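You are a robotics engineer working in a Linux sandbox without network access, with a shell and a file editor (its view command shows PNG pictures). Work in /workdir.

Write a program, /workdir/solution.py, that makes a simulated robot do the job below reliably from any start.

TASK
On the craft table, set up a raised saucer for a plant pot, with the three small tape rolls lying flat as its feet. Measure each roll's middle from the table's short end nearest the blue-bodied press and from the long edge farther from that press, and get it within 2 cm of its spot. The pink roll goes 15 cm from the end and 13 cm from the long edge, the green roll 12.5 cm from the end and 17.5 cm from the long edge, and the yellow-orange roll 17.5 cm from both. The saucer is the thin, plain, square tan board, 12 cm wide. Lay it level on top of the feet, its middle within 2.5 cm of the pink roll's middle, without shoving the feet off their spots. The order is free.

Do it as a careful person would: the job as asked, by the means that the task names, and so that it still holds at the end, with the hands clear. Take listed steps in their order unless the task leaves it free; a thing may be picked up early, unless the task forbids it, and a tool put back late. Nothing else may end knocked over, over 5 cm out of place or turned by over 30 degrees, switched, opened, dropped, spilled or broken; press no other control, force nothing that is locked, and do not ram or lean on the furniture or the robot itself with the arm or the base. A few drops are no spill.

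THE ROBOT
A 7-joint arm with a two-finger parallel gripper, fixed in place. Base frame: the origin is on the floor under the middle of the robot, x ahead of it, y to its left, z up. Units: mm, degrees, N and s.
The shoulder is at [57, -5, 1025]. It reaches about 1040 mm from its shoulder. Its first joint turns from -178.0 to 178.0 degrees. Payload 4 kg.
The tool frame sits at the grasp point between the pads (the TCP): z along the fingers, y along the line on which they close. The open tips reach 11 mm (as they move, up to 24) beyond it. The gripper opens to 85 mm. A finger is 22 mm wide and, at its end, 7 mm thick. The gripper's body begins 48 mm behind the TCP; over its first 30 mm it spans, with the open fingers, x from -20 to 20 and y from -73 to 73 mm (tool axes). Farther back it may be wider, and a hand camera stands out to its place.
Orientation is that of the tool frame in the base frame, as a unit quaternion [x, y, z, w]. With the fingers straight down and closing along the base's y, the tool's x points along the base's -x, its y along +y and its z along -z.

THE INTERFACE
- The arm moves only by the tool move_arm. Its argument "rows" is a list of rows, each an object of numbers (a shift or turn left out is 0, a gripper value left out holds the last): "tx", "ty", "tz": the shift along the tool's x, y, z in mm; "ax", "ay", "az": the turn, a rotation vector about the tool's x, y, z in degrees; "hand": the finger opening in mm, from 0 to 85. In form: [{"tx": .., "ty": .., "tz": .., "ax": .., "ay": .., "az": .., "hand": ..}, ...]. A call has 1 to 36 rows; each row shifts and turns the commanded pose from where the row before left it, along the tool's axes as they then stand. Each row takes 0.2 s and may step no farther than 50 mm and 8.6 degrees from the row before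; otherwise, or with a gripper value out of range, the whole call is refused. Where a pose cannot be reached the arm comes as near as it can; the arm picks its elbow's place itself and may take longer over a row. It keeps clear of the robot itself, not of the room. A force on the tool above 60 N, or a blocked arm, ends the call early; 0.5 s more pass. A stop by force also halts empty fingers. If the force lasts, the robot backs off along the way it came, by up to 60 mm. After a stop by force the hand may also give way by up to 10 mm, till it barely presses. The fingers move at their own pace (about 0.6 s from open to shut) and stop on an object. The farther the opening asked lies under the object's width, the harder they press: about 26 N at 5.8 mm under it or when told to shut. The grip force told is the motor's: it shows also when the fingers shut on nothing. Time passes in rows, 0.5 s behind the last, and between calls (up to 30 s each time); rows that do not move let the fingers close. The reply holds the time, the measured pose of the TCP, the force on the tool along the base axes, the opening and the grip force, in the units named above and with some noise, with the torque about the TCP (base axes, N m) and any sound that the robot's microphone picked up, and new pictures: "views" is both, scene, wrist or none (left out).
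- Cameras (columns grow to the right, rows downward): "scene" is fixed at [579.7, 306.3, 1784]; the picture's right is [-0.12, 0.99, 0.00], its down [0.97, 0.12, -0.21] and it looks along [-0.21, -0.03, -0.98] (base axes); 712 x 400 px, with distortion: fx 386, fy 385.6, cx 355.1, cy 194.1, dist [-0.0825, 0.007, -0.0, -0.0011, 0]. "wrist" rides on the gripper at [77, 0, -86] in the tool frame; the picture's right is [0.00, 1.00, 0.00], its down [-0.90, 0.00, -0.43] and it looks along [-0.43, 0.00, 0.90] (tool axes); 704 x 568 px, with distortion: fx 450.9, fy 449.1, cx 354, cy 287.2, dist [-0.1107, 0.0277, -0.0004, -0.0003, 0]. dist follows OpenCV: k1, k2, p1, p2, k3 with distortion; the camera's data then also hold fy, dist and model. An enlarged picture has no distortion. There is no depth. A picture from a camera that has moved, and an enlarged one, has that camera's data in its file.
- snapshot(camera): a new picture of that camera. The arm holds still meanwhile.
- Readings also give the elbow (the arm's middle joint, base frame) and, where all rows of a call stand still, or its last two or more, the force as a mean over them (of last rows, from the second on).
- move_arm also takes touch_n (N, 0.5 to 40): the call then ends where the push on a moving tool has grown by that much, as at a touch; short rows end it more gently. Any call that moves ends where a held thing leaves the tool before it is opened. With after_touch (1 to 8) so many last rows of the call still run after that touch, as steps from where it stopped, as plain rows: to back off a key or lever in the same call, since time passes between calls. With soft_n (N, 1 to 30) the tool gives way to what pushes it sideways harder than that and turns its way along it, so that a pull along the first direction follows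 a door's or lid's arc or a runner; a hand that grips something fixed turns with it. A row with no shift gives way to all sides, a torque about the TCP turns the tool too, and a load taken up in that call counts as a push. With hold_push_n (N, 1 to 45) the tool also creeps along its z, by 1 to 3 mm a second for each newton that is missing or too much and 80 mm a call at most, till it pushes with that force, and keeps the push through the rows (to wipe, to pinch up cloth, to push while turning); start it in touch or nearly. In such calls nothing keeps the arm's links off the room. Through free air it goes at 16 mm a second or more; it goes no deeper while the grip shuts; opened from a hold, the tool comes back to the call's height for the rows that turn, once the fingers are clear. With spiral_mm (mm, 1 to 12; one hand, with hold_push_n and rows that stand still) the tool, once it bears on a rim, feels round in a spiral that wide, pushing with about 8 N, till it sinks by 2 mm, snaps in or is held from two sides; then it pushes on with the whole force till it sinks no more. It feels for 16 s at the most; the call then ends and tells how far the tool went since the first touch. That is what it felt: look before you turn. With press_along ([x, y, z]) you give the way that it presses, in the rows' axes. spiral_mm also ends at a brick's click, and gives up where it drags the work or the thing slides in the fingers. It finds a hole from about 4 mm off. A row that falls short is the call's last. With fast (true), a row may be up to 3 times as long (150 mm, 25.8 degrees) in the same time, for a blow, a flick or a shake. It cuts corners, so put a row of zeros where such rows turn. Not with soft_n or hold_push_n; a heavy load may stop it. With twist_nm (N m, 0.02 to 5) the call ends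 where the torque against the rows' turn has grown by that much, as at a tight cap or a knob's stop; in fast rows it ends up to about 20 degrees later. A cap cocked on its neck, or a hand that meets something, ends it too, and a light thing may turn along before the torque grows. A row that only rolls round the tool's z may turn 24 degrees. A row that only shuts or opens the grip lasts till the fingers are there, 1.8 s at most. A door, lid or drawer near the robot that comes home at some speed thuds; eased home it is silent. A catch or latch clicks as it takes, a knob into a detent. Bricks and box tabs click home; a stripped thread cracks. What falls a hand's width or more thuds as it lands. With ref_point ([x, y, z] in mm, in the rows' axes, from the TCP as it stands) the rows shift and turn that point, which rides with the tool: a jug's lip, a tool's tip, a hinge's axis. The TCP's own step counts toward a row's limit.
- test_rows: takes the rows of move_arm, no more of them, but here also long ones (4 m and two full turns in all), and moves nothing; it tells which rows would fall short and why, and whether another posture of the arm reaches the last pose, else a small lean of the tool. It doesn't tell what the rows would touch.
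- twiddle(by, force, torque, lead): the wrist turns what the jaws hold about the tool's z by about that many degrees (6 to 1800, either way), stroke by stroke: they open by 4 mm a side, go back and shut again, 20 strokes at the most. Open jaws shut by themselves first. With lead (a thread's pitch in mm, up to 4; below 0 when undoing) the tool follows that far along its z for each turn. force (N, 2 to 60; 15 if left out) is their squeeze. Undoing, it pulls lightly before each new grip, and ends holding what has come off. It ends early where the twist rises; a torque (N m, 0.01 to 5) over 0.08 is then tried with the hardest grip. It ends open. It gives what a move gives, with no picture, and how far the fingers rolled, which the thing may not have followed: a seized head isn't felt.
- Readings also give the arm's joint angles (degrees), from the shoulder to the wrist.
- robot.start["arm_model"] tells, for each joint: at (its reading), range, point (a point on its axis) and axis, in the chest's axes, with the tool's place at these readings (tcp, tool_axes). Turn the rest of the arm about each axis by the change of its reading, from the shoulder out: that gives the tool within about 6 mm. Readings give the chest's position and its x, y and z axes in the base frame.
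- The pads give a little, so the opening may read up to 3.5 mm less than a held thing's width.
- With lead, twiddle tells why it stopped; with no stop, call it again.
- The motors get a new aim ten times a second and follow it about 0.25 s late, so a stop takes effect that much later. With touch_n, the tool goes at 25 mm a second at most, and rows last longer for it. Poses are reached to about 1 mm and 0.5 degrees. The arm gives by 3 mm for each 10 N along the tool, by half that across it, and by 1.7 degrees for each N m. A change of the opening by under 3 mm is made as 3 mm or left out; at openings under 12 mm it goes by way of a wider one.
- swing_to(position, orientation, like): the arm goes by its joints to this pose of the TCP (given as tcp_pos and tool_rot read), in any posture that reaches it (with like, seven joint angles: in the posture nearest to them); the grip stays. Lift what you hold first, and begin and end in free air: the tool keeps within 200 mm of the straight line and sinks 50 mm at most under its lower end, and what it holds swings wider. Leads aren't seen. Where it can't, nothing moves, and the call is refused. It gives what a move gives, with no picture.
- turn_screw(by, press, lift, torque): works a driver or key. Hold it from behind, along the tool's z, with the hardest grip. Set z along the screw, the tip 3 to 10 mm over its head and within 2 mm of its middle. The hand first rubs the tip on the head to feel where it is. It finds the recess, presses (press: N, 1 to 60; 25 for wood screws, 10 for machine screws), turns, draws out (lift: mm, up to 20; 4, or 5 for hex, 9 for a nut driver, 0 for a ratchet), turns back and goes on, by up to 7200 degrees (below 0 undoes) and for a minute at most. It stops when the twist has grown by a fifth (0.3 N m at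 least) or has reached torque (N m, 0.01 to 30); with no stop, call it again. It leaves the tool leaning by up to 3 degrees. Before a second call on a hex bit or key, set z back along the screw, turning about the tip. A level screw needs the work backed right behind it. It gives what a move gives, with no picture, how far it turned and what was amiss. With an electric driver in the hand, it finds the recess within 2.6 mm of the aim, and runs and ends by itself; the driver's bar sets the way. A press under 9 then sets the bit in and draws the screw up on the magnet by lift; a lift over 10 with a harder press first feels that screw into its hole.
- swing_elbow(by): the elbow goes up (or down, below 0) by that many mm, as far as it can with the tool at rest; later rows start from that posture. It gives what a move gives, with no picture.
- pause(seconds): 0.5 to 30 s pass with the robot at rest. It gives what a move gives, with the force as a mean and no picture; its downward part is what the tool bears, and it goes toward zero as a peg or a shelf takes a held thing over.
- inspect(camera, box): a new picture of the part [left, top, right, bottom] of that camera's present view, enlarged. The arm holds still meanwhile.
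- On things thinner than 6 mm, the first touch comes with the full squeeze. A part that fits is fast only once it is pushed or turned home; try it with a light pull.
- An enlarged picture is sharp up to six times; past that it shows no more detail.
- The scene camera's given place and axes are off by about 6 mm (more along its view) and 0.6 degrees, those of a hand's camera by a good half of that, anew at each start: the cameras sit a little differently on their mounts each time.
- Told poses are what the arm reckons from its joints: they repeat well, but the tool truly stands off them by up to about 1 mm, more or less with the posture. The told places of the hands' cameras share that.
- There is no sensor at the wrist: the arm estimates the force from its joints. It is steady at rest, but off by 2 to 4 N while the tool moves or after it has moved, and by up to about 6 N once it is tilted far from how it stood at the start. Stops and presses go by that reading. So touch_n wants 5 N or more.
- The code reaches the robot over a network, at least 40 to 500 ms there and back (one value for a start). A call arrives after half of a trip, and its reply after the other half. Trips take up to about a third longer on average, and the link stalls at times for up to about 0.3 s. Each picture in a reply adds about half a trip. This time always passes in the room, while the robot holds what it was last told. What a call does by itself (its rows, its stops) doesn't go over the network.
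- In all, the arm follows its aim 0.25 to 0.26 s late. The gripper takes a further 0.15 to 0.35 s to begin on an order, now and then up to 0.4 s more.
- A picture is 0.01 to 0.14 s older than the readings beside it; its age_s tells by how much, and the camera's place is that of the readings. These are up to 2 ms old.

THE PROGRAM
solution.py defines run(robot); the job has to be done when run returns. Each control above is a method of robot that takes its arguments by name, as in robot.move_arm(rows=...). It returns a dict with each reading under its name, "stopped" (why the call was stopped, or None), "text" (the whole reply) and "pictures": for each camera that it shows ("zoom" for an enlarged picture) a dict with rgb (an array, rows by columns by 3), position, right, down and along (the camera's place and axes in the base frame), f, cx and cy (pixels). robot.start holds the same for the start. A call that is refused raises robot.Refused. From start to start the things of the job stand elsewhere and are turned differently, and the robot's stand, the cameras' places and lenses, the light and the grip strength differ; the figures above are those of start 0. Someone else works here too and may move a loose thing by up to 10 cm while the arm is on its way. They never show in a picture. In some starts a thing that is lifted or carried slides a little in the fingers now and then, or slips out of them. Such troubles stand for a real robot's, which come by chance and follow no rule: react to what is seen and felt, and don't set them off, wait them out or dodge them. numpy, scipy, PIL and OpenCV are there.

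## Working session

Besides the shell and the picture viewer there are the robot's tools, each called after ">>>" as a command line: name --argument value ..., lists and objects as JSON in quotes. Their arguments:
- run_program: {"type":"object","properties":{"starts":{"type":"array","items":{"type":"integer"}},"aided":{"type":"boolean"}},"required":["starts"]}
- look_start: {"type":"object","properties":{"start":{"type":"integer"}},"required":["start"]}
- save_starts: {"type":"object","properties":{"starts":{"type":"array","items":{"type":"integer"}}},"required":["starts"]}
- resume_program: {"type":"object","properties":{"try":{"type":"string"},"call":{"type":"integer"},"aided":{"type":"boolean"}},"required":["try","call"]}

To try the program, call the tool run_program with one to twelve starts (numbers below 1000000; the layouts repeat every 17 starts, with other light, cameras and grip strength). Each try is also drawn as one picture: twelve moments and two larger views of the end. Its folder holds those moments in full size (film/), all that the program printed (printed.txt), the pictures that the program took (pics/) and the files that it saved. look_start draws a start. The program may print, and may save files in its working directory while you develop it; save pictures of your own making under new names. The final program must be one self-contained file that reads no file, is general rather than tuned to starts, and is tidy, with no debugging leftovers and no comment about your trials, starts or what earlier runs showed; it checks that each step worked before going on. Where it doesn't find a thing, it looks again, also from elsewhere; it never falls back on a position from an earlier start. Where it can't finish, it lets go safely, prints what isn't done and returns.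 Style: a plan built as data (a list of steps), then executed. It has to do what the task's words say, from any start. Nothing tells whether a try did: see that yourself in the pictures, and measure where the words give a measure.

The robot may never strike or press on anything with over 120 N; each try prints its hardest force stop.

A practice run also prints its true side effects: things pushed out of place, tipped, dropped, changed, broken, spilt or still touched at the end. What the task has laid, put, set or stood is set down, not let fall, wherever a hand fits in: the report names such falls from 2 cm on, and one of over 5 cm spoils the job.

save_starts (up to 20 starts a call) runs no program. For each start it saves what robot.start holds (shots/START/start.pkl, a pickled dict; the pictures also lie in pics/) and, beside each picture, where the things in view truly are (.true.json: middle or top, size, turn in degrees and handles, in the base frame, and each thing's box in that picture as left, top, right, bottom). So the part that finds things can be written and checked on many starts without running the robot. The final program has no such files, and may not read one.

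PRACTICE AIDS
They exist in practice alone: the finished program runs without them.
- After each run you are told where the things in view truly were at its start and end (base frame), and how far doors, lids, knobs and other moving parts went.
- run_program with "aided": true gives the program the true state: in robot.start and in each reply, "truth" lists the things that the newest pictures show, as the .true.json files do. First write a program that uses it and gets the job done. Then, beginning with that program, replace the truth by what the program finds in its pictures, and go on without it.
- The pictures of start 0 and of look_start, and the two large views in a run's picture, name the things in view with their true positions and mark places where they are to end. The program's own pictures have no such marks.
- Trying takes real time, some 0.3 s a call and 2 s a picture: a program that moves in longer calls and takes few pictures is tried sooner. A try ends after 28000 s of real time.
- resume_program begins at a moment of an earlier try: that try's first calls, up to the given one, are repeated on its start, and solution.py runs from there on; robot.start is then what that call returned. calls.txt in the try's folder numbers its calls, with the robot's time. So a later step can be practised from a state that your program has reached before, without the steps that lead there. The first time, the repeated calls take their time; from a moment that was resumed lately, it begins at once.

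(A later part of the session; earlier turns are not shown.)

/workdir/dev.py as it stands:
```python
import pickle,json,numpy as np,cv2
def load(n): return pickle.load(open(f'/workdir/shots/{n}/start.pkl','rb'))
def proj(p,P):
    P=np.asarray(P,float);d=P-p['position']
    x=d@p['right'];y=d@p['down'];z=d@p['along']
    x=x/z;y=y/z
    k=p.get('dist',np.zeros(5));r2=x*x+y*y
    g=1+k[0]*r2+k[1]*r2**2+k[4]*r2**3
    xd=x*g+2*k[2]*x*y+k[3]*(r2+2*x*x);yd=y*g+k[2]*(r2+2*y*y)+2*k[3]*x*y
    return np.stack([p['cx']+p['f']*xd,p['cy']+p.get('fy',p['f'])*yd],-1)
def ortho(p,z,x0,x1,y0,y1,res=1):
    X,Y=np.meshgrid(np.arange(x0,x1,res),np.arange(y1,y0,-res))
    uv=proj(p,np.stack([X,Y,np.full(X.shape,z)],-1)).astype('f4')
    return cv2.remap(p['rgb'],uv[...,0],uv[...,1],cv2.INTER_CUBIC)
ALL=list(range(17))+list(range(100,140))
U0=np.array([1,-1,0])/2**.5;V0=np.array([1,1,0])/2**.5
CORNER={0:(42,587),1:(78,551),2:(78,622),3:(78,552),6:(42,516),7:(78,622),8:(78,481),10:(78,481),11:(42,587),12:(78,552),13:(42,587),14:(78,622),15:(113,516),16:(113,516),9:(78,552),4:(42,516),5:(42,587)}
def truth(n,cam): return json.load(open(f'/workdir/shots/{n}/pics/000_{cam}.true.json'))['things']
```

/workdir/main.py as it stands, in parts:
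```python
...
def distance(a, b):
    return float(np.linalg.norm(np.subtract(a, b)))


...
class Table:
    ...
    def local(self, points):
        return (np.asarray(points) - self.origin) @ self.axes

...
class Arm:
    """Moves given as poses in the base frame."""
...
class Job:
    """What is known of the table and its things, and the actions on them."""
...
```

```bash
                if self.arm.opening >= least and taken_at is not None:
                    for passed in trail[:done][::-1]:
                        self.arm.move(*passed, speed=speed, turn_speed=25)
                    self.arm.feel(taken_at, speed=20)
                raise
            if self.arm.opening < least:
                raise Setback("the held thing is gone")

    def withdraw(self):
        """Take the empty hand back from under whatever it may be, then up."""
        arm = self.arm
        if not self.table or self.table.local(arm.position)[2] > SAFE_HEIGHT - 5:
            return
        height = SAFE_HEIGHT
        if abs(arm.rotation[2, 1]) > 0.5:
            ahead = arm.rotation[:, 2] * [1, 1, 0]
            arm.move(arm.position - 35 * ahead / np.linalg.norm(ahead), speed=30)
            height += 50
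        place = self.table.local(arm.position)[:2]
        arm.move(self.table.at(place, height), speed=120)

    # The board.

    def drag_board(self, grip, way, turn):
        """Press two fingertips on the board at grip and take that point along the way."""
        arm, table, board = self.arm, self.table, self.board
        opening = 60.0
        top = board.height + board.slope @ (grip - board.middle)
        heading = np.clip(heading_of(grip - self.shoulder), -40, 40)
        if not self.board_level():
            heading = (heading_of(board.slope) + 90) % 180 - 90
        lean = next((a for a in (0, 12, 22, 30)
                     if arm.reaches(table.at(grip, 60), table.from_above(heading, a))), None)
        if lean is None:
            raise Setback("the board is out of reach")
        angle = np.radians(lean)
        behind = tip_reach(opening) * np.sin(angle) - FINGER_HALF_WIDTH * np.cos(angle) * (lean > 0)
        contact = top + tip_depth(opening, lean)

        def pose(place, height, heading):
            return table.at(place - behind * compass(heading), height), table.from_above(heading, lean)

        self.go_above(*pose(grip, contact + 70, heading), hand=opening)
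        image, _ = self.view().plan(table, *(np.linspace(c - 40, c + 40, 17) for c in board.middle), board.height)
        if has_colour(hsv_of(image), "board").mean() < 0.7:
            raise Setback("the board is no longer under the hand")
        arm.move(*pose(grip, contact + 10, heading), speed=80)
        if not arm.feel(pose(grip, contact - 10, heading)[0], speed=8, force=6):
            raise Setback("the fingers did not meet the board")
        lengths = np.cumsum([distance(a, b) for a, b in zip([grip] + way, way)])
        for place, length in zip(way, lengths):
            height = table.local(arm.position)[2]
            poses = arm.line(*pose(place, height, heading + turn * length / lengths[-1]), 45, 15)
            stopped = arm.follow(poses, hold_push_n=8, press_along=(-UP @ arm.rotation).tolist())
            if stopped:
                raise Setback(stopped)
        arm.move(arm.position + 15 * UP, speed=40)
        self.withdraw()

    def slide_board_to_edge(self):
        """Slide the board, turning it square, till its near side juts over the edge."""
        self.find_the_board()
        if self.board_at_edge() or not self.board_flat():
            return
        inward = 22.0
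        grip = self.board.middle + inward * compass(self.board.turn)
        way = [self.pinch_place + [0, inward]]
        if distance(grip, way[0]) < 2 * abs(self.board.turn):
            way.insert(0, way[0] + [0, 50])
        turn, self.board_last_seen = -self.board.turn, self.board.middle
        try:
            self.drag_board(grip, way, turn)
        finally:
            self.board = None
        self.board_last_seen = self.pinch_place
        self.find_the_board()

    def clear_spots(self):
        """Get a board that has come down on or near the feet back onto the bare table."""
        self.find_the_board()
        if self.spots_clear():
            return
        board = self.board
        if self.board_level() and not self.board_flat():
            heading = board.turn - 90
            self.push_board(heading, 1.6 * BOARD_HALF)
            return
        grip = board.middle
        if not self.board_level():
            grip = grip - 30 * board.slope / np.linalg.norm(board.slope)
        goal = np.array([max(grip[0] + 100, SAUCER_SPOT[0] + 250), SAUCER_SPOT[1]])
        try:
            self.drag_board(grip, [goal], 0.0)
        finally:
            self.board = None
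        self.board_last_seen = goal
        self.find_the_board()

    def push_board(self, heading, length):
        """Push the raised board by the middle of its side, with both fingers."""
        arm, table, middle = self.arm, self.table, self.board.middle
        opening, ahead = 30.0, compass(heading)
        touch = middle - (BOARD_HALF + FINGER_HALF_WIDTH) * ahead
        height = tip_reach(opening) + ROLL_HEIGHT - 4
        self.board = None
        self.go_above(table.at(touch - 10 * ahead, height + 40), table.from_above((heading + 90) % 180 - 90), opening)
        arm.move(table.at(touch - 10 * ahead, height + 14), speed=80)
        if arm.feel(table.at(touch - 10 * ahead, height), speed=20):
            raise Setback("a finger met something beside the board")
        arm.move(table.at(touch + length * ahead, height), speed=20)
        arm.move(table.at(touch + (length - 6) * ahead, height), speed=30)
        self.withdraw()
        self.board_last_seen = middle + length * ahead
        self.find_the_board()

    def centre_board(self):
        miss = SAUCER_SPOT - self.board.middle
        heading = max(self.board.turn + np.array([0, 90, 180, 270]), key=lambda a: miss @ compass(a))
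        self.push_board(heading, miss @ compass(heading) - 4)

    def holding_pose(self, far_side, heading, slant, pitch, opening, depth):
        """The hand's pose with its lower pad this deep under the board's near side.

        far_side is the base point under the middle of the board's far side; the
        board rises from there at slant, and the hand is pitched by pitch.
        """
        near_side = far_side - 2 * BOARD_HALF * self.table.from_side(heading, slant)[:, 2]
        rotation = self.table.from_side(heading, pitch)
        return near_side + rotation @ [0, opening / 2, depth - tip_reach(opening)], rotation

    def lay_board(self):
        """Pinch the board at the edge, carry it low along the table and lay it on the feet."""
        arm, table = self.arm, self.table
        self.rolls = {}
        self.look_at(np.mean(list(SPOTS.values()), axis=0))
        if not all(self.foot_set(name) for name in SPOTS):
            return
        self.find_the_board()
        if not self.board_at_edge():
            return
        middle, turn = self.board.middle, self.board.turn

        def held(middle, heading, lift, pitch):
            far_side = table.at(middle + BOARD_HALF * compass(heading), lift)
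            return self.holding_pose(far_side, heading, pitch, pitch, BOARD_THICKNESS, PINCH_DEPTH)

        pinch, level = held(middle, turn, 0.5, 0)
        front = pinch - 45 * level[:, 2]
        arm.swing(front + 120 * UP, table.from_side(turn, CARRY_PITCH), (65, 0, 115, -90, 80, -90))
        arm.grip(30)
        seen = find_board(self.view(), table, middle, 200)
        self.board = None
        if seen is None or distance(seen.middle, middle) > 10:
            raise Setback("the board is no longer before the hand")
        arm.move(front, level, speed=120)
        arm.move(pinch, level, speed=50)
        arm.grip(0)
        if not 1.5 < arm.opening < 2 * BOARD_THICKNESS:
            arm.grip(30)
            raise Setback("the fingers missed the board")

        lift = ROLL_HEIGHT + 10
        trail = [held(middle, turn, 8, 0),
                 held(middle + [0, 20], turn, lift, CARRY_PITCH),
                 held([middle[0] - 90, SAUCER_SPOT[1]], 35, lift, CARRY_PITCH),
                 held(SAUCER_SPOT, LAY_HEADING, lift, CARRY_PITCH)]
        arm.holding = True
        try:
            self.carry(trail, pinch, least=1.5, speed=100)
            self.release_board()
        finally:
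            arm.holding = False
            self.board_last_seen = table.local(arm.position + 70 * arm.rotation[:, 2])[:2]
            arm.grip(20)
        self.withdraw()
        self.find_the_board()

    def release_board(self):
        """Rest the far side on the feet, open, and let the near side down on the lower finger."""
        arm, opening = self.arm, 20.0
        far_side = self.table.at(SAUCER_SPOT + BOARD_HALF * compass(LAY_HEADING), ROLL_HEIGHT + 0.5)
        pose = partial(self.holding_pose, far_side, LAY_HEADING)
        arm.move(*pose(CARRY_PITCH, CARRY_PITCH, BOARD_THICKNESS, PINCH_DEPTH), speed=20)
        arm.holding = False
        stopped = arm.follow([pose(CARRY_PITCH, CARRY_PITCH, opening, PINCH_DEPTH)], opening)
        stopped = stopped or arm.follow([
            pose(CARRY_PITCH * (1 - s), np.interp(s, (0, 0.75), (CARRY_PITCH, RELEASE_PITCH)),
                 opening, np.interp(s, (0, 1), (PINCH_DEPTH, 10)))
            for s in np.arange(1, 13) / 12])
        if stopped:
            raise Setback(stopped)


def build_plan(job):
    """The steps in order; each knows by itself whether it holds."""
    return [
        Step("measure the table", lambda: job.measured, job.measure_table),
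        Step("find the board", lambda: job.board is not None, job.find_the_board),
        Step("clear the spots", job.spots_clear, job.clear_spots),
        *(Step(f"set the {name} foot", partial(job.foot_set, name), partial(job.set_foot, name))
          for name in SPOTS),
        Step("slide the board over the edge", job.board_at_edge, job.slide_board_to_edge),
        Step("lay the board on the feet", job.board_on_feet, job.lay_board),
        Step("centre the board", job.board_centred, job.centre_board),
    ]


def run(robot):
    job = Job(robot)
    plan = build_plan(job)
    for _ in range(MAX_ACTIONS):
        step = next((step for step in plan if not step.done()), None)
        if step is None:
            print("The saucer lies level on its three feet.")
            return
        print(step.title)
        try:
            step.act()
        except (Setback, robot.Refused) as setback:
            print(f"  setback: {setback}")
            try:
                job.withdraw()
            except (Setback, robot.Refused) as second:
                print(f"  the hand cannot draw back: {second}")
    print("Not done:", "; ".join(step.title for step in plan if not step.done()))
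E
sed -i '/if False else None/d' main.py
cat > t1.py <<'E'
from dev import *
import main as m, time
np.set_printoptions(precision=1,suppress=True,linewidth=200)
errs=[];berr=[]
for n in ALL:
    s=load(n);v=m.View(s['pictures']['wrist'],np.zeros(6))
    C=np.r_[CORNER[n%17],760]-15*U0-15*V0;T=m.Table(C,U0,V0)
    t0=time.time();e=m.find_near_edge(v)
    near=T.local(s['tcp_pos'])[:2]
    r=m.find_rolls(v,T,near,400);b=m.find_board(v,T,near,400)
    tr=truth(n,'wrist')+truth(n,'scene');R=[T.local(x['centre'])[:2] for x in tr if x['name'].startswith('roll')]
    vis=sum(1 for x in truth(n,'wrist') if x['name'].startswith('roll') and 'box' in x and x['box'][0]>0 and x['box'][2]<704 and x['box'][1]>0 and x['box'][3]<350)
    B=[x for x in tr if x['name']=='spine board']
    print(n,'edge',None if e is None else (round(T.local(e.origin+300*e.axes[:,0]*0)[1]),round(np.degrees(np.arctan2(e.axes[1,1],e.axes[0,1]))-45,1)),vis,{k[0]:round(min(np.linalg.norm(p-q) for q in R),1) for k,p in r.items()},b and (b.middle-T.local(B[0]['centre'])[:2],round(b.height,1),round(b.turn-((B[0]['yaw']+90)%90-45),1),np.degrees(b.slope)))
E
python3 t1.py 2>&1 | sed 's/np.float64//g; s/array//g'
```

```text
0 edge (4, (-0.2)) 1 {'y': (1.8), 'p': (5.0)} None
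1 edge (2, (0.1)) 0 {'g': (1.7), 'y': (4.4), 'p': (3.9)} None
2 edge (5, (-0.2)) 3 {'g': (2.2), 'y': (3.5), 'p': (3.1)} None
3 edge (2, (-0.0)) 0 {'y': (1.4)} None
4 edge (0, (-0.2)) 0 {} None
5 edge (3, (-0.2)) 1 {'g': (5.2), 'p': (8.4)} None
6 edge (-2, (0.1)) 2 {'g': (5.0), 'y': (1.0)} None
7 edge (0, (0.1)) 1 {'g': (4.0), 'y': (4.4), 'p': (3.6)} None
8 edge (1, (0.2)) 0 {'g': (9.9)} None
9 edge (51, (0.0)) 0 {'g': (5.8), 'y': (7.0), 'p': (13.4)} None
10 edge (-4, (-0.1)) 1 {'g': (5.3), 'y': (1.6), 'p': (7.8)} None
11 edge (5, (-0.1)) 0 {'g': (4.5), 'y': (4.6)} None
12 edge (-4, (-0.0)) 1 {'g': (4.4), 'y': (3.6)} None
13 edge (1, (-0.1)) 0 {'g': (4.5), 'y': (4.3)} None
14 edge (4, (0.3)) 0 {'y': (6.8), 'p': (1.2)} None
15 edge (12, (-0.1)) 1 {'y': (9.1), 'p': (10.5)} None
16 edge (1, (-0.0)) 2 {'g': (1.8), 'p': (2.5)} None
100 edge (2, (-0.2)) 0 {'g': (3.1), 'y': (2.8), 'p': (2.2)} None
101 edge (6, (-0.3)) 1 {'g': (3.7), 'p': (2.2)} None
102 edge (8, (0.6)) 1 {'g': (6.2), 'y': (7.8), 'p': (7.1)} None
103 edge (-1, (-0.2)) 0 {'g': (3.5), 'y': (3.0), 'p': (3.9)} None
104 edge (4, (0.2)) 2 {'y': (4.8), 'p': (4.7)} None
105 edge (0, (-0.0)) 1 {'g': (2.6), 'y': (3.7), 'p': (2.7)} None
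106 edge (2, (-0.8)) 1 {'g': (9.8)} None
107 edge (1, (-0.2)) 0 {'g': (7.0), 'y': (6.4)} None
108 edge (1, (0.2)) 2 {'g': (1.9), 'p': (0.2)} None
109 edge (4, (-0.5)) 1 {'y': (2.5)} None
110 edge (-1, (0.4)) 2 {'g': (2.2), 'y': (1.7), 'p': (0.9)} None
111 edge None 0 {} None
112 edge (2, (0.2)) 1 {'g': (4.7), 'y': (4.3), 'p': (4.4)} None
113 edge (3, (-0.5)) 0 {} None
114 edge (1, (-0.4)) 1 {'p': (3.0)} None
115 edge (1, (-0.0)) 1 {'g': (3.5), 'p': (2.8)} None
116 edge (-1, (-0.1)) 1 {'g': (4.2)} None
117 edge (1, (0.2)) 0 {'g': (5.1), 'p': (4.7)} None
118 edge (3, (0.6)) 0 {'g': (6.1), 'y': (2.3)} None
119 edge (0, (0.0)) 1 {'y': (3.8), 'p': (4.2)} None
120 edge (3, (0.6)) 0 {'g': (3.2), 'y': (8.3)} None
121 edge (3, (-0.4)) 0 {'y': (4.6)} None
122 edge (-3, (-0.3)) 0 {'y': (3.6)} None
123 edge (0, (0.2)) 0 {'g': (12.3), 'y': (8.1), 'p': (9.1)} None
124 edge (2, (-0.2)) 1 {'g': (7.1), 'y': (3.8)} None
125 edge (0, (-0.3)) 1 {'g': (4.2), 'p': (5.7)} None
126 edge (5, (-0.7)) 0 {'y': (5.6), 'p': (7.7)} None
127 edge (-6, (0.3)) 3 {'g': (0.5), 'y': (2.9), 'p': (3.1)} None
128 edge (68, (-2.7)) 0 {} None
129 edge (-3, (0.1)) 1 {'g': (3.6), 'y': (3.3)} None
130 edge (5, (-0.1)) 0 {'g': (4.0), 'y': (3.2), 'p': (9.3)} None
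131 edge (2, (-0.1)) 1 {'g': (1.7), 'y': (2.2), 'p': (0.9)} None
132 edge (-3, (0.5)) 0 {'g': (3.8), 'y': (3.5)} None
133 edge None 0 {} None
134 edge (-4, (-0.2)) 0 {'g': (7.8), 'p': (4.8)} None
135 edge (4, (0.3)) 0 {'p': (5.7)} None
136 edge (-2, (-0.3)) 0 {'g': (5.7)} None
137 edge (2, (-0.2)) 0 {'g': (4.5), 'y': (4.6)} None
138 edge (5, (0.0)) 1 {'y': (3.6), 'p': (5.7)} None
139 edge (-3, (-0.1)) 0 {'y': (2.9)} None
```

```bash
cd /workdir; sed -i 's/9:(78,552)/9:(113,587)/' dev.py; cat > dbg.py <<'E'


# ---- development logging
np.set_printoptions(precision=1, suppress=True, linewidth=220)
_LOG = open('log.txt', 'w')
def _log(*a):
    print(*a, file=_LOG); _LOG.flush()
_print = print
def print(*a, **k):
    if 'file' not in k: _log('##', *a)
    _print(*a, **k)
_J = []
def _state(tag, arm, extra=''):
    L = arm.reading; j = _J[0]
    p = j.table.local(arm.position) if j.table else arm.position
    _log(tag, 't', L['t'], p, 'w', L['width'], 'F', np.array(L['wrist_force']), np.round(L['joint angles']).astype(int).tolist(), extra, (L['stopped'] or '')[:70])
_f = Arm.follow
def _follow(self, poses, hand=None, **o):
    r = _f(self, poses, hand, **o); _state('  mv', self, f"n={len(poses)} err={distance(self.position, poses[-1][0]):.1f} {list(o)[:1] or ''}"); return r
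Arm.follow = _follow
_s = Arm.swing
def _swing(self, *a):
    try: _s(self, *a)
    finally: _state('  swing', self)
Arm.swing = _swing
_i = Job.__init__
def _init(self, robot): _i(self, robot); _J.append(self)
Job.__init__ = _init
_l = Job.look_at
def _look(self, place, reach=300.0):
    v, seen = _l(self, place, reach)
    _log('  look', np.array(place), reach, {k: np.round(p, 1).tolist() for k, p in seen.items()}, (round(self.board.height, 1), round(self.board.turn, 1), np.degrees(self.board.slope)) if 'board' in seen else '')
    return v, seen
Job.look_at = _look
_fc = fit_corner
def fit_corner(*a):
    t, m = _fc(*a); _log('  corner', t.origin, round(np.degrees(np.arctan2(t.axes[1, 1], t.axes[0, 1])), 2), m[:3], np.degrees(m[3:]).round(2).tolist()); return t, m
_run = run
def run(robot):
    _run(robot)
    j = _J[0]
    _print('corner', j.table.origin, 'feet', {k: np.round(p, 1).tolist() for k, p in j.rolls.items()}, 'board', j.board and (j.board.middle, round(j.board.height, 1), np.degrees(j.board.slope)))
E
cat main.py dbg.py > solution.py
```

```text
(no output)
```

>>> run_program --starts '[0]'

```text
start 0: the program ran to its end; ended at 659 s after 404 calls; force stops 0; side effects: none; picture: runs/008_start0/film.png
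truly, at the start (base frame, mm): roll of washi tape middle [407.0, 361.0, 767.0], turned 45.0 degrees; craft table top [940.0, 269.0, 760.0], turned -45.0 degrees; roll of washi tape middle [236.0, 450.0, 767.0], turned 40.0 degrees; roll of washi tape middle [564.0, 374.0, 767.0], turned -139.0 degrees; spine board middle [675.0, 95.0, 761.0], turned 174.0 degrees
truly, at the end (base frame, mm): roll of washi tape middle [407.0, 361.0, 767.0], turned 45.0 degrees; roll of washi tape middle [236.0, 450.0, 767.0], turned 40.0 degrees; roll of washi tape middle [564.0, 374.0, 767.0], turned -139.0 degrees; spine board middle [675.0, 95.0, 761.0], turned 174.0 degrees
table's edges is in view
measure the table
  setback: too little of the table's edges is in view
measure the table
  setback: too little of the table's edges is in view
measure the table
  setback: too little of the table's edges is in view
measure the table
  setback: too little of the table's edges is in view
measure the table
  setback: too little of the table's edges is in view
measure the table
  setback: too little of the table's edges is in view
measure the table
  setback: too little of the table's edges is in view
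measure the table
  setback: too little of the table's edges is in view
measure the table
  setback: too little of the table's edges is in view
measure the table
  setback: too little of the table's edges is in view
measure the table
  setback: too little of the table's edges is in view
measure the table
  setback: too little of the table's edges is in view
measure the table
  setback: too little of the table's edges is in view
measure the table
  setback: too little of the table's edges is in view
measure the table
  setback: too little of the table's edges is in view
measure the table
  setback: too little of the table's edges is in view
measure the table
  setback: too little of the table's edges is in view
measure the table
  setback: too little of the table's edges is in view
measure the table
  setback: too little of the table's edges is in view
measure the table
  setback: too little of the table's edges is in view
measure the table
  setback: too little of the table's edges is in view
measure the table
  setback: too little of the table's edges is in view
measure the table
  setback: too little of the table's edges is in view
measure the table
  setback: too little of the table's edges is in view
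measure the table
  setback: too little of the table's edges is in view
measure the table
  setback: too little of the table's edges is in view
measure the table
  setback: too little of the table's edges is in view
measure the table
  setback: too little of the table's edges is in view
measure the table
  setback: too little of the table's edges is in view
measure the table
  setback: too little of the table's edges is in view
measure the table
  setback: too little of the table's edges is in view
Not done: measure the table; find the board; clear the spots; set the green foot; set the yellow foot; set the pink foot; slide the board over the edge; lay the board on the feet; centre the board
corner [ 22.6 585.5 750. ] feet {} board None
```

```bash
cd /workdir && cat -n main.py | sed -n 1,420p
```

```text
     1	"""Set up a raised saucer: three tape rolls as feet, the square board on top.
     2	
     3	The wrist camera measures the table's corner, and every place is then given in
     4	the table's frame: u from the short end, v from the long edge, h above the top
     5	(mm). The rolls are picked from above. The board is wider than the jaws, so it
     6	is slid over the table's edge and pinched by its faces. It is laid far side
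     7	first; the lower finger then lets the near side down and draws back.
     8	"""
     9	from collections import namedtuple
    10	from functools import partial
    11	
    12	import cv2
    13	import numpy as np
    14	from scipy.optimize import least_squares
    15	from scipy.spatial.transform import Rotation
    16	
    17	# The job.
    18	SPOTS = {"green": np.array([125.0, 175.0]),
    19	         "yellow": np.array([175.0, 175.0]),
    20	         "pink": np.array([150.0, 130.0])}
    21	SAUCER_SPOT = SPOTS["pink"] + [0.0, 8.0]    # a little toward the other two feet
    22	FOOT_TOLERANCE = 4.5                        # leaves room for the next foot
    23	COVERED_FOOT_TOLERANCE = 16.0
    24	SAUCER_TOLERANCE = 11.0
    25	
    26	# The things. Colours are hue, saturation and value ranges with the table as white.
    27	ROLL_RADIUS, CORE_RADIUS, ROLL_HEIGHT = 21.0, 14.5, 15.0
    28	BOARD_HALF, BOARD_THICKNESS = 60.0, 3.0
    29	USUAL_TABLE_HEIGHT = 750.0
    30	COLOURS = {"green": ((90, 175), (0.09, 0.55), (0.50, 2.0)),
    31	           "yellow": ((24, 56), (0.33, 0.85), (0.65, 2.0)),
    32	           "pink": ((320, 375), (0.13, 0.50), (0.60, 2.0)),
    33	           "board": ((24, 52), (0.27, 0.62), (0.66, 2.0)),
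    34	           "press": ((190, 220), (0.15, 0.60), (0.25, 1.1)),
    35	           "table": ((0, 360), (0.00, 0.16), (0.72, 2.0))}
    36	
    37	# The robot.
    38	UP = np.array([0.0, 0.0, 1.0])
    39	WRIST_TO_TCP, WRIST_REACH = 310.0, 705.0
    40	FINGER_HALF_WIDTH, FINGER_THICKNESS = 11.0, 8.0
    41	FINGER_HORIZON = 0.08       # the fingers show below this slope in the wrist picture
    42	SAFE_HEIGHT = 110.0
    43	
    44	# How the board is handled.
    45	EDGE_STOP = 27.0            # its middle stays this far inside the edge
    46	PINCH_ASIDE = 360.0         # along the edge from the shoulder: room for a level hand
    47	PINCH_DEPTH = 22.0
    48	LAY_HEADING = 52.0          # the far side comes down on the green foot
    49	CARRY_PITCH = 15.0          # keeps the knuckles off the table
    50	RELEASE_PITCH = 36.0
    51	
    52	MAX_ACTIONS = 45
    53	
    54	Step = namedtuple("Step", "title done act")
    55	Board = namedtuple("Board", "middle height turn slope")
    56	
    57	
    58	class Setback(Exception):
    59	    """An action did not work out; the plan goes on from what is seen then."""
    60	
    61	
    62	# ------------------------------------------------------------------ geometry
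    63	
    64	def distance(a, b):
    65	    return float(np.linalg.norm(np.subtract(a, b)))
    66	
    67	
    68	def compass(heading):
    69	    """Unit vector (u, v) of a heading: 0 is across the table, 90 toward its end."""
    70	    return np.array([-np.sin(np.radians(heading)), np.cos(np.radians(heading))])
    71	
    72	
    73	def heading_of(vector):
    74	    return float(np.degrees(np.arctan2(-vector[0], vector[1])))
    75	
    76	
    77	def tip_reach(opening):
    78	    """How far the fingertips stand out beyond the TCP at this opening."""
    79	    return np.sqrt(57.5 ** 2 - (opening / 2 - 5.7) ** 2) - 33.0
    80	
    81	
    82	def tip_depth(opening, lean):
    83	    """How far the lowest corner of a leaning finger lies under the TCP."""
    84	    lean = np.radians(lean)
    85	    return tip_reach(opening) * np.cos(lean) + FINGER_HALF_WIDTH * np.sin(lean)
    86	
    87	
    88	def finger_room(middle, heading, opening, obstacles):
    89	    """Least distance from two fingers set down astride middle to any obstacle point."""
    90	    if not len(obstacles):
    91	        return np.inf
    92	    offset = obstacles - middle
    93	    ahead = np.abs(offset @ compass(heading)) - FINGER_HALF_WIDTH
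    94	    aside = np.abs(offset @ compass(heading + 90)) - opening / 2 - FINGER_THICKNESS
    95	    return float(np.hypot(np.maximum(ahead, 0), np.maximum(aside, 0)).min())
    96	
    97	
    98	class Table:
    99	    """The table's frame, and the tool orientations that are given in it."""
   100	
   101	    def __init__(self, origin, along, across):
   102	        self.origin = np.asarray(origin, float)
   103	        self.axes = np.column_stack([along, across, UP])
   104	
   105	    def at(self, place, height=0.0):
   106	        return self.origin + self.axes @ np.append(place, height)
   107	
   108	    def local(self, points):
   109	        return (np.asarray(points) - self.origin) @ self.axes
   110	
   111	    def direction(self, heading):
   112	        return self.axes[:, :2] @ compass(heading)
   113	
   114	    def from_above(self, heading, lean=0.0):
   115	        """Fingers down and leaning toward the heading; they close across it."""
   116	        ahead, lean = self.direction(heading), np.radians(lean)
   117	        x = np.cos(lean) * ahead + np.sin(lean) * UP
   118	        z = np.sin(lean) * ahead - np.cos(lean) * UP
   119	        return np.column_stack([x, np.cross(z, x), z])
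   120	
   121	    def from_side(self, heading, pitch=0.0):
   122	        """Fingers along the heading and pitched down, one above the other."""
   123	        ahead, pitch = self.direction(heading), np.radians(pitch)
   124	        y = np.sin(pitch) * ahead + np.cos(pitch) * UP
   125	        z = np.cos(pitch) * ahead - np.sin(pitch) * UP
   126	        return np.column_stack([np.cross(y, z), y, z])
   127	
   128	    def adjusted(self, change):
   129	        """The frame shifted by change[:3] and turned by change[3] (radians)."""
   130	        axes = Rotation.from_rotvec(change[3] * UP).as_matrix() @ self.axes
   131	        return Table(self.origin + change[:3], axes[:, 0], axes[:, 1])
   132	
   133	
   134	# ---------------------------------------------------------------- perception
   135	
   136	def hsv_of(rgb):
   137	    return cv2.cvtColor(np.ascontiguousarray(rgb, np.float32), cv2.COLOR_RGB2HSV)
   138	
   139	
   140	def has_colour(hsv, name):
   141	    (hue0, hue1), (sat0, sat1), (val0, val1) = COLOURS[name]
   142	    return (((hsv[..., 0] - hue0) % 360 <= hue1 - hue0)
   143	            & (hsv[..., 1] >= sat0) & (hsv[..., 1] <= sat1)
   144	            & (hsv[..., 2] >= val0) & (hsv[..., 2] <= val1))
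   145	
   146	
   147	def blobs(mask, least_area):
   148	    """The outer outlines of a mask's patches, largest first."""
   149	    mask = cv2.morphologyEx(mask.astype(np.uint8), cv2.MORPH_OPEN, np.ones((5, 5), np.uint8))
   150	    outlines = cv2.findContours(mask, cv2.RETR_EXTERNAL, cv2.CHAIN_APPROX_NONE)[0]
   151	    outlines = sorted(outlines, key=cv2.contourArea, reverse=True)
   152	    return [o[:, 0] for o in outlines if cv2.contourArea(o) >= least_area]
   153	
   154	
   155	def meet_height(eye, rays, height):
   156	    return eye + rays * ((height - eye[2]) / rays[:, 2])[:, None]
   157	
   158	
   159	class View:
   160	    """A wrist picture, balanced so that the table is white, with its camera."""
   161	
   162	    def __init__(self, picture, mount):
   163	        self.told_eye = np.array(picture["position"], float)
   164	        self.told_axes = np.column_stack([picture[k] for k in ("right", "down", "along")])
   165	        self.eye, self.axes = self.camera(mount)
   166	        self.matrix = np.array([[picture["f"], 0, picture["cx"]],
   167	                                [0, picture.get("fy", picture["f"]), picture["cy"]], [0, 0, 1]])
   168	        self.dist = np.array(picture.get("dist", np.zeros(5)), float)
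   169	        rgb = np.ascontiguousarray(picture["rgb"][..., :3], np.uint8)
   170	        bright = cv2.threshold(rgb.min(2), 0, 1, cv2.THRESH_OTSU)[1] > 0
   171	        white = np.median(rgb[bright], axis=0) if bright.any() else 255.0
   172	        self.rgb = cv2.GaussianBlur((rgb / white).astype(np.float32), (0, 0), 0.7)
   173	
   174	    def camera(self, mount):
   175	        """The camera's place and axes, given how it sits off its told mount."""
   176	        turn = Rotation.from_rotvec(mount[3:]).as_matrix()
   177	        return self.told_eye + self.told_axes @ mount[:3], self.told_axes @ turn
   178	
   179	    def rays(self, pixels):
   180	        flat = cv2.undistortPoints(np.array(pixels, float).reshape(-1, 1, 2), self.matrix, self.dist)
   181	        return np.column_stack([flat[:, 0], np.ones(len(flat))]) @ self.axes.T
   182	
   183	    def plan(self, table, us, vs, height):
   184	        """The plane at this height redrawn as rows us by columns vs.
   185	
   186	        Also gives the mask of what is in the picture and clear of the fingers.
   187	        """
   188	        grid = np.stack(np.broadcast_arrays(us[:, None], vs[None, :], height), -1)
   189	        seen = (table.origin + grid @ table.axes.T - self.eye) @ self.axes
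   190	        depth = np.maximum(seen[..., 2], 1e-3)
   191	        x, y = np.clip(seen[..., 0] / depth, -2, 2), np.clip(seen[..., 1] / depth, -2, 2)
   192	        k1, k2, p1, p2, k3 = self.dist
   193	        r2 = x * x + y * y
   194	        bend = 1 + r2 * (k1 + r2 * (k2 + r2 * k3))
   195	        cols = self.matrix[0, 2] + self.matrix[0, 0] * (x * bend + 2 * p1 * x * y + p2 * (r2 + 2 * x * x))
   196	        rows = self.matrix[1, 2] + self.matrix[1, 1] * (y * bend + 2 * p2 * x * y + p1 * (r2 + 2 * y * y))
   197	        image = cv2.remap(self.rgb, cols.astype(np.float32), rows.astype(np.float32), cv2.INTER_LINEAR)
   198	        clear = (cols > 2) & (cols < self.rgb.shape[1] - 3) & (rows > 2) & (y < FINGER_HORIZON)
   199	        return image, clear
   200	
   201	
   202	def find_near_edge(view):
   203	    """A first table frame on the edge that faces the robot, or None."""
   204	    patches = blobs(has_colour(hsv_of(view.rgb), "table"), 8000)
   205	    if not patches:
   206	        return None
   207	    pixels = patches[0]
   208	    rays = view.rays(pixels)
   209	    rim = ((pixels > 2).all(1) & (pixels[:, 0] < view.rgb.shape[1] - 3)
   210	           & ((rays @ view.axes)[:, 1] < FINGER_HORIZON) & (rays[:, 2] < -0.2))
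   211	    outline = meet_height(view.eye, rays[rays[:, 2] < -0.2], USUAL_TABLE_HEIGHT)[:, :2]
   212	    points = meet_height(view.eye, rays[rim], USUAL_TABLE_HEIGHT)[:, :2]
   213	    best = np.zeros((0, 2))
   214	    for a, b in zip(points[::5], points[50::5]):
   215	        normal = np.array([a[1] - b[1], b[0] - a[0]]) / max(distance(a, b), 1e-6)
   216	        normal *= np.sign(normal @ a)
   217	        on_line = points[np.abs((points - a) @ normal) < 2.5]
   218	        if len(on_line) > len(best) and ((outline - a) @ normal > -15).mean() > 0.95:
   219	            best = on_line
   220	    if len(best) < 120:
   221	        return None
   222	    middle = best.mean(0)
   223	    across = np.linalg.svd(best - middle, full_matrices=False)[2][1]
   224	    across = np.append(across * np.sign(across @ middle), 0.0)
   225	    foot = across * (across[:2] @ middle) + USUAL_TABLE_HEIGHT * UP
   226	    return Table(foot, np.cross(across, UP), across)
   227	
   228	
   229	def find_press(view, table):
   230	    """Where the blue-bodied press stands (u, v), or None."""
   231	    patches = blobs(has_colour(hsv_of(view.rgb), "press"), 900)
   232	    if not patches:
   233	        return None
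   234	    ray = view.rays(patches[0].mean(0))
   235	    return table.local(meet_height(view.eye, ray, table.origin[2] + 60))[0, :2]
   236	
   237	
   238	def table_spans(view, table):
   239	    """Places u along the near edge where this view shows table, and where floor."""
   240	    us = np.arange(-1500.0, 1500.0, 4.0)
   241	    image, clear = view.plan(table, us, np.arange(50.0, 220.0, 4.0), 0.0)
   242	    seen = clear.sum(1) >= 25
   243	    share = (has_colour(hsv_of(image), "table") & clear).sum(1) / np.maximum(clear.sum(1), 1)
   244	    dark = ((image[..., 2] < 0.62) & (image[..., 0] < 0.75) & clear).sum(1) / np.maximum(clear.sum(1), 1)
   245	    return us[seen & (share > 0.5)], us[seen & (dark > 0.9)]
   246	
   247	
   248	def edge_rays(view, table, axis, window):
   249	    """Camera-frame rays to points on the table's end (axis 0) or long edge (axis 1)."""
   250	    across, along = np.arange(-window, window, 0.5), np.arange(window + 10.0, 1200.0, 5.0)
   251	    if axis == 0:
   252	        image, clear = view.plan(table, across, along, 0.0)
   253	        image, clear = image.swapaxes(0, 1), clear.T
   254	    else:
   255	        image, clear = view.plan(table, along, across, 0.0)
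   256	    points = []
   257	    for place, profile in zip(along[clear.all(1)], image[clear.all(1)].min(2)):
   258	        i = 16 + int(np.argmax(profile[20:-12] - profile[12:-20]))
   259	        floor, top = profile[i - 16:i - 8].mean(), profile[i + 8:i + 16].mean()
   260	        if top > 0.75 and floor < top - 0.25:
   261	            bright = ((profile[i - 8:i + 8] - floor) / (top - floor)).sum()
   262	            edge = across[i + 8] - 0.5 * (bright + 0.5)
   263	            points.append(table.at((edge, place) if axis == 0 else (place, edge)))
   264	    rays = (np.reshape(points, (-1, 3)) - view.eye) @ view.axes
   265	    return rays / np.linalg.norm(rays, axis=1, keepdims=True)
   266	
   267	
   268	def fit_corner(views, table, mount, window, height_doubt):
   269	    """Fit the table's frame and the camera's true mount to the edges in the views."""
   270	    sightings = []
   271	    for view in views:
   272	        view.eye, view.axes = view.camera(mount)
   273	        sightings += [(view, axis, edge_rays(view, table, axis, window)) for axis in (0, 1)]
   274	    if min(sum(len(rays) for _, a, rays in sightings if a == axis) for axis in (0, 1)) < 15:
   275	        raise Setback("too little of the table's edges is in view")
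   276	
   277	    def misses(x):
   278	        frame, out = table.adjusted(x[6:]), []
   279	        for view, axis, rays in sightings:
   280	            eye, axes = view.camera(x[:6])
   281	            points = meet_height(eye, rays @ axes.T, frame.origin[2])
   282	            out.append(frame.local(points)[:, axis] * 400 / np.linalg.norm(points - eye, axis=1))
   283	        return np.concatenate(out)
   284	
   285	    def cost(x):
   286	        miss = misses(x)
   287	        return np.concatenate([miss / np.sqrt(1 + np.abs(miss)), x[:3] / 4, x[3:6] / 0.007,
   288	                               [x[8] / height_doubt]])
   289	
   290	    x = least_squares(cost, np.append(mount, np.zeros(4)), x_scale="jac").x
   291	    if np.median(np.abs(misses(x))) > 1.5:
   292	        raise Setback("the table's edges do not fit a corner")
   293	    return table.adjusted(x[6:]), x[:6]
   294	
   295	
   296	def ring_kernel(inner, outer):
   297	    radius = np.hypot(*np.mgrid[-24:25, -24:25])
   298	    ring = np.clip(radius - inner + 0.5, 0, 1) * np.clip(outer - radius + 0.5, 0, 1)
   299	    return (ring / ring.sum()).astype(np.float32)
   300	
   301	
   302	def find_rolls(view, table, near, extent):
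   303	    """The middles of the rolls that lie flat: coloured rings round a dark core."""
   304	    us, vs = (np.arange(c - extent, c + extent, 1.0) for c in near)
   305	    image, _ = view.plan(table, us, vs, ROLL_HEIGHT)
   306	    hsv = hsv_of(image)
   307	    face = ring_kernel(CORE_RADIUS + 1, ROLL_RADIUS - 2)
   308	    value = np.ascontiguousarray(hsv[..., 2])
   309	    rim, core = (cv2.filter2D(value, -1, k) for k in (face, ring_kernel(0, CORE_RADIUS - 1)))
   310	    found = {}
   311	    for name in SPOTS:
   312	        share = cv2.filter2D(has_colour(hsv, name).astype(np.float32), -1, face)
   313	        score = np.where((share > 0.7) & (core < 0.7 * rim), share + rim - core, 0)
   314	        i, j = np.unravel_index(np.argmax(score), score.shape)
   315	        if score[i, j] > 0:
   316	            found[name] = np.array([us[i], vs[j]])
   317	    return found
   318	
   319	
   320	def find_board(view, table, near, extent):
   321	    """The board's pose, from a square fitted to a tan outline, or None."""
   322	    step = extent / 400
   323	    us, vs = (np.arange(c - extent, c + extent, step) for c in near)
   324	    image, clear = view.plan(table, us, vs, BOARD_THICKNESS)
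   325	    inner = cv2.erode(clear.astype(np.uint8), np.ones((7, 7), np.uint8), borderValue=0) > 0
   326	    eye = table.local(view.eye)
   327	    for outline in blobs(has_colour(hsv_of(image), "board") & clear, 8000 / step ** 2):
   328	        points = np.column_stack([us[outline[:, 1]], vs[outline[:, 0]]])
   329	        middle, _, turn = cv2.minAreaRect(points.astype(np.float32))
   330	        points = points[inner[outline[:, 1], outline[:, 0]]][::3]
   331	        rays = np.column_stack([points, np.full(len(points), BOARD_THICKNESS)]) - eye
   332	
   333	        def on_board(x):
   334	            axes = (Rotation.from_rotvec([-x[5], x[4], 0.0]).inv()
   335	                    * Rotation.from_rotvec(x[3] * UP)).as_matrix()
   336	            flat = meet_height((eye - x[:3]) @ axes, rays @ axes, 0.0)
   337	            return flat[:, :2]
   338	
   339	        def misses(x):
   340	            return np.abs(on_board(x)).max(1) - BOARD_HALF + step / 2
   341	
   342	        start = [*middle, BOARD_THICKNESS, np.radians(turn), 0.0, 0.0]
   343	        x = least_squares(lambda x: np.append(misses(x), x[4:] * 10), start,
   344	                          loss="cauchy", f_scale=1.0, x_scale="jac").x
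   345	        hits = on_board(x)[np.abs(misses(x)) < 1.8]
   346	        sectors = np.unique(np.floor(np.degrees(np.arctan2(hits[:, 1], hits[:, 0])) / 10))
   347	        if len(sectors) >= 28 and -10 < x[2] < 45:
   348	            return Board(x[:2], x[2], (np.degrees(x[3]) + 45) % 90 - 45, x[4:])
   349	    return None
   350	
   351	
   352	def find_clutter(view, table, middle):
   353	    """Points on whatever lies on the table close round the roll at middle."""
   354	    us, vs = (np.arange(c - 70, c + 70, 1.0) for c in middle)
   355	    image, clear = view.plan(table, us, vs, ROLL_HEIGHT / 2)
   356	    hsv = hsv_of(image)
   357	    steep = np.hypot(*np.gradient(cv2.GaussianBlur(hsv[..., 2], (0, 0), 1.0))) > 0.028
   358	    clear = cv2.erode(clear.astype(np.uint8), np.ones((9, 9), np.uint8)) > 0
   359	    i, j = np.nonzero(clear & (steep | (hsv[..., 1] > 0.22) | (hsv[..., 2] < 0.45)))
   360	    points = np.column_stack([us[i], vs[j]])
   361	    return points[(np.linalg.norm(points - middle, axis=1) > ROLL_RADIUS + 9) & (points[:, 1] > 5)]
   362	
   363	
   364	# ----------------------------------------------------------------------- arm
   365	
   366	class Arm:
   367	    """Moves given as poses in the base frame."""
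   368	
   369	    def __init__(self, robot):
   370	        self.robot = robot
   371	        self.reading = robot.start
   372	        self.holding = False
   373	        chest = np.array(robot.start["chest position"], float)
   374	        self.shoulder = chest + robot.start["arm_model"]["point"][1]
   375	        camera = robot.start["pictures"]["wrist"]
   376	        self.camera_place = (camera["position"] - self.position) @ self.rotation
   377	        self.camera_along = camera["along"] @ self.rotation
   378	        self.camera_down = camera["down"] @ self.rotation
   379	
   380	    @property
   381	    def position(self):
   382	        return np.array(self.reading["tcp_pos"], float)
   383	
   384	    @property
   385	    def rotation(self):
   386	        return Rotation.from_quat(self.reading["tool_rot"]).as_matrix()
   387	
   388	    @property
   389	    def opening(self):
   390	        return self.reading["width"]
   391	
   392	    def reaches(self, position, rotation):
   393	        return distance(position - WRIST_TO_TCP * rotation[:, 2], self.shoulder) <= WRIST_REACH
   394	
   395	    def follow(self, poses, hand=None, **options):
   396	        """One row for each pose. Returns why the arm stopped early, or None."""
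   397	        rows, (position, rotation) = [], (self.position, self.rotation)
   398	        for next_position, next_rotation in poses:
   399	            shift = (next_position - position) @ rotation
   400	            turn = Rotation.from_matrix(rotation.T @ next_rotation).as_rotvec(degrees=True)
   401	            rows.append(dict(zip(("tx", "ty", "tz", "ax", "ay", "az"), map(float, [*shift, *turn]))))
   402	            position, rotation = next_position, next_rotation
   403	        if hand is not None:
   404	            rows[0]["hand"] = float(hand)
   405	        for first in range(0, len(rows), 36):
   406	            self.reading = self.robot.move_arm(rows=rows[first:first + 36], views="none", **options)
   407	            if self.reading["stopped"]:
   408	                return self.reading["stopped"]
   409	        return None
   410	
   411	    def line(self, position, rotation, speed, turn_speed=40.0):
   412	        """Poses 0.2 s apart on the straight way to a pose (mm and degrees a second)."""
   413	        start, frame = self.position, self.rotation
   414	        turn = Rotation.from_matrix(frame.T @ rotation).as_rotvec()
   415	        seconds = max(distance(position, start) / speed, np.degrees(np.linalg.norm(turn)) / turn_speed)
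   416	        count = max(1, int(np.ceil(seconds / 0.2)))
   417	        return [(start + (position - start) * s, frame @ Rotation.from_rotvec(turn * s).as_matrix())
   418	                for s in np.arange(1, count + 1) / count]
   419	
   420	    def move(self, position, rotation=None, speed=200.0, turn_speed=40.0, hand=None):
```

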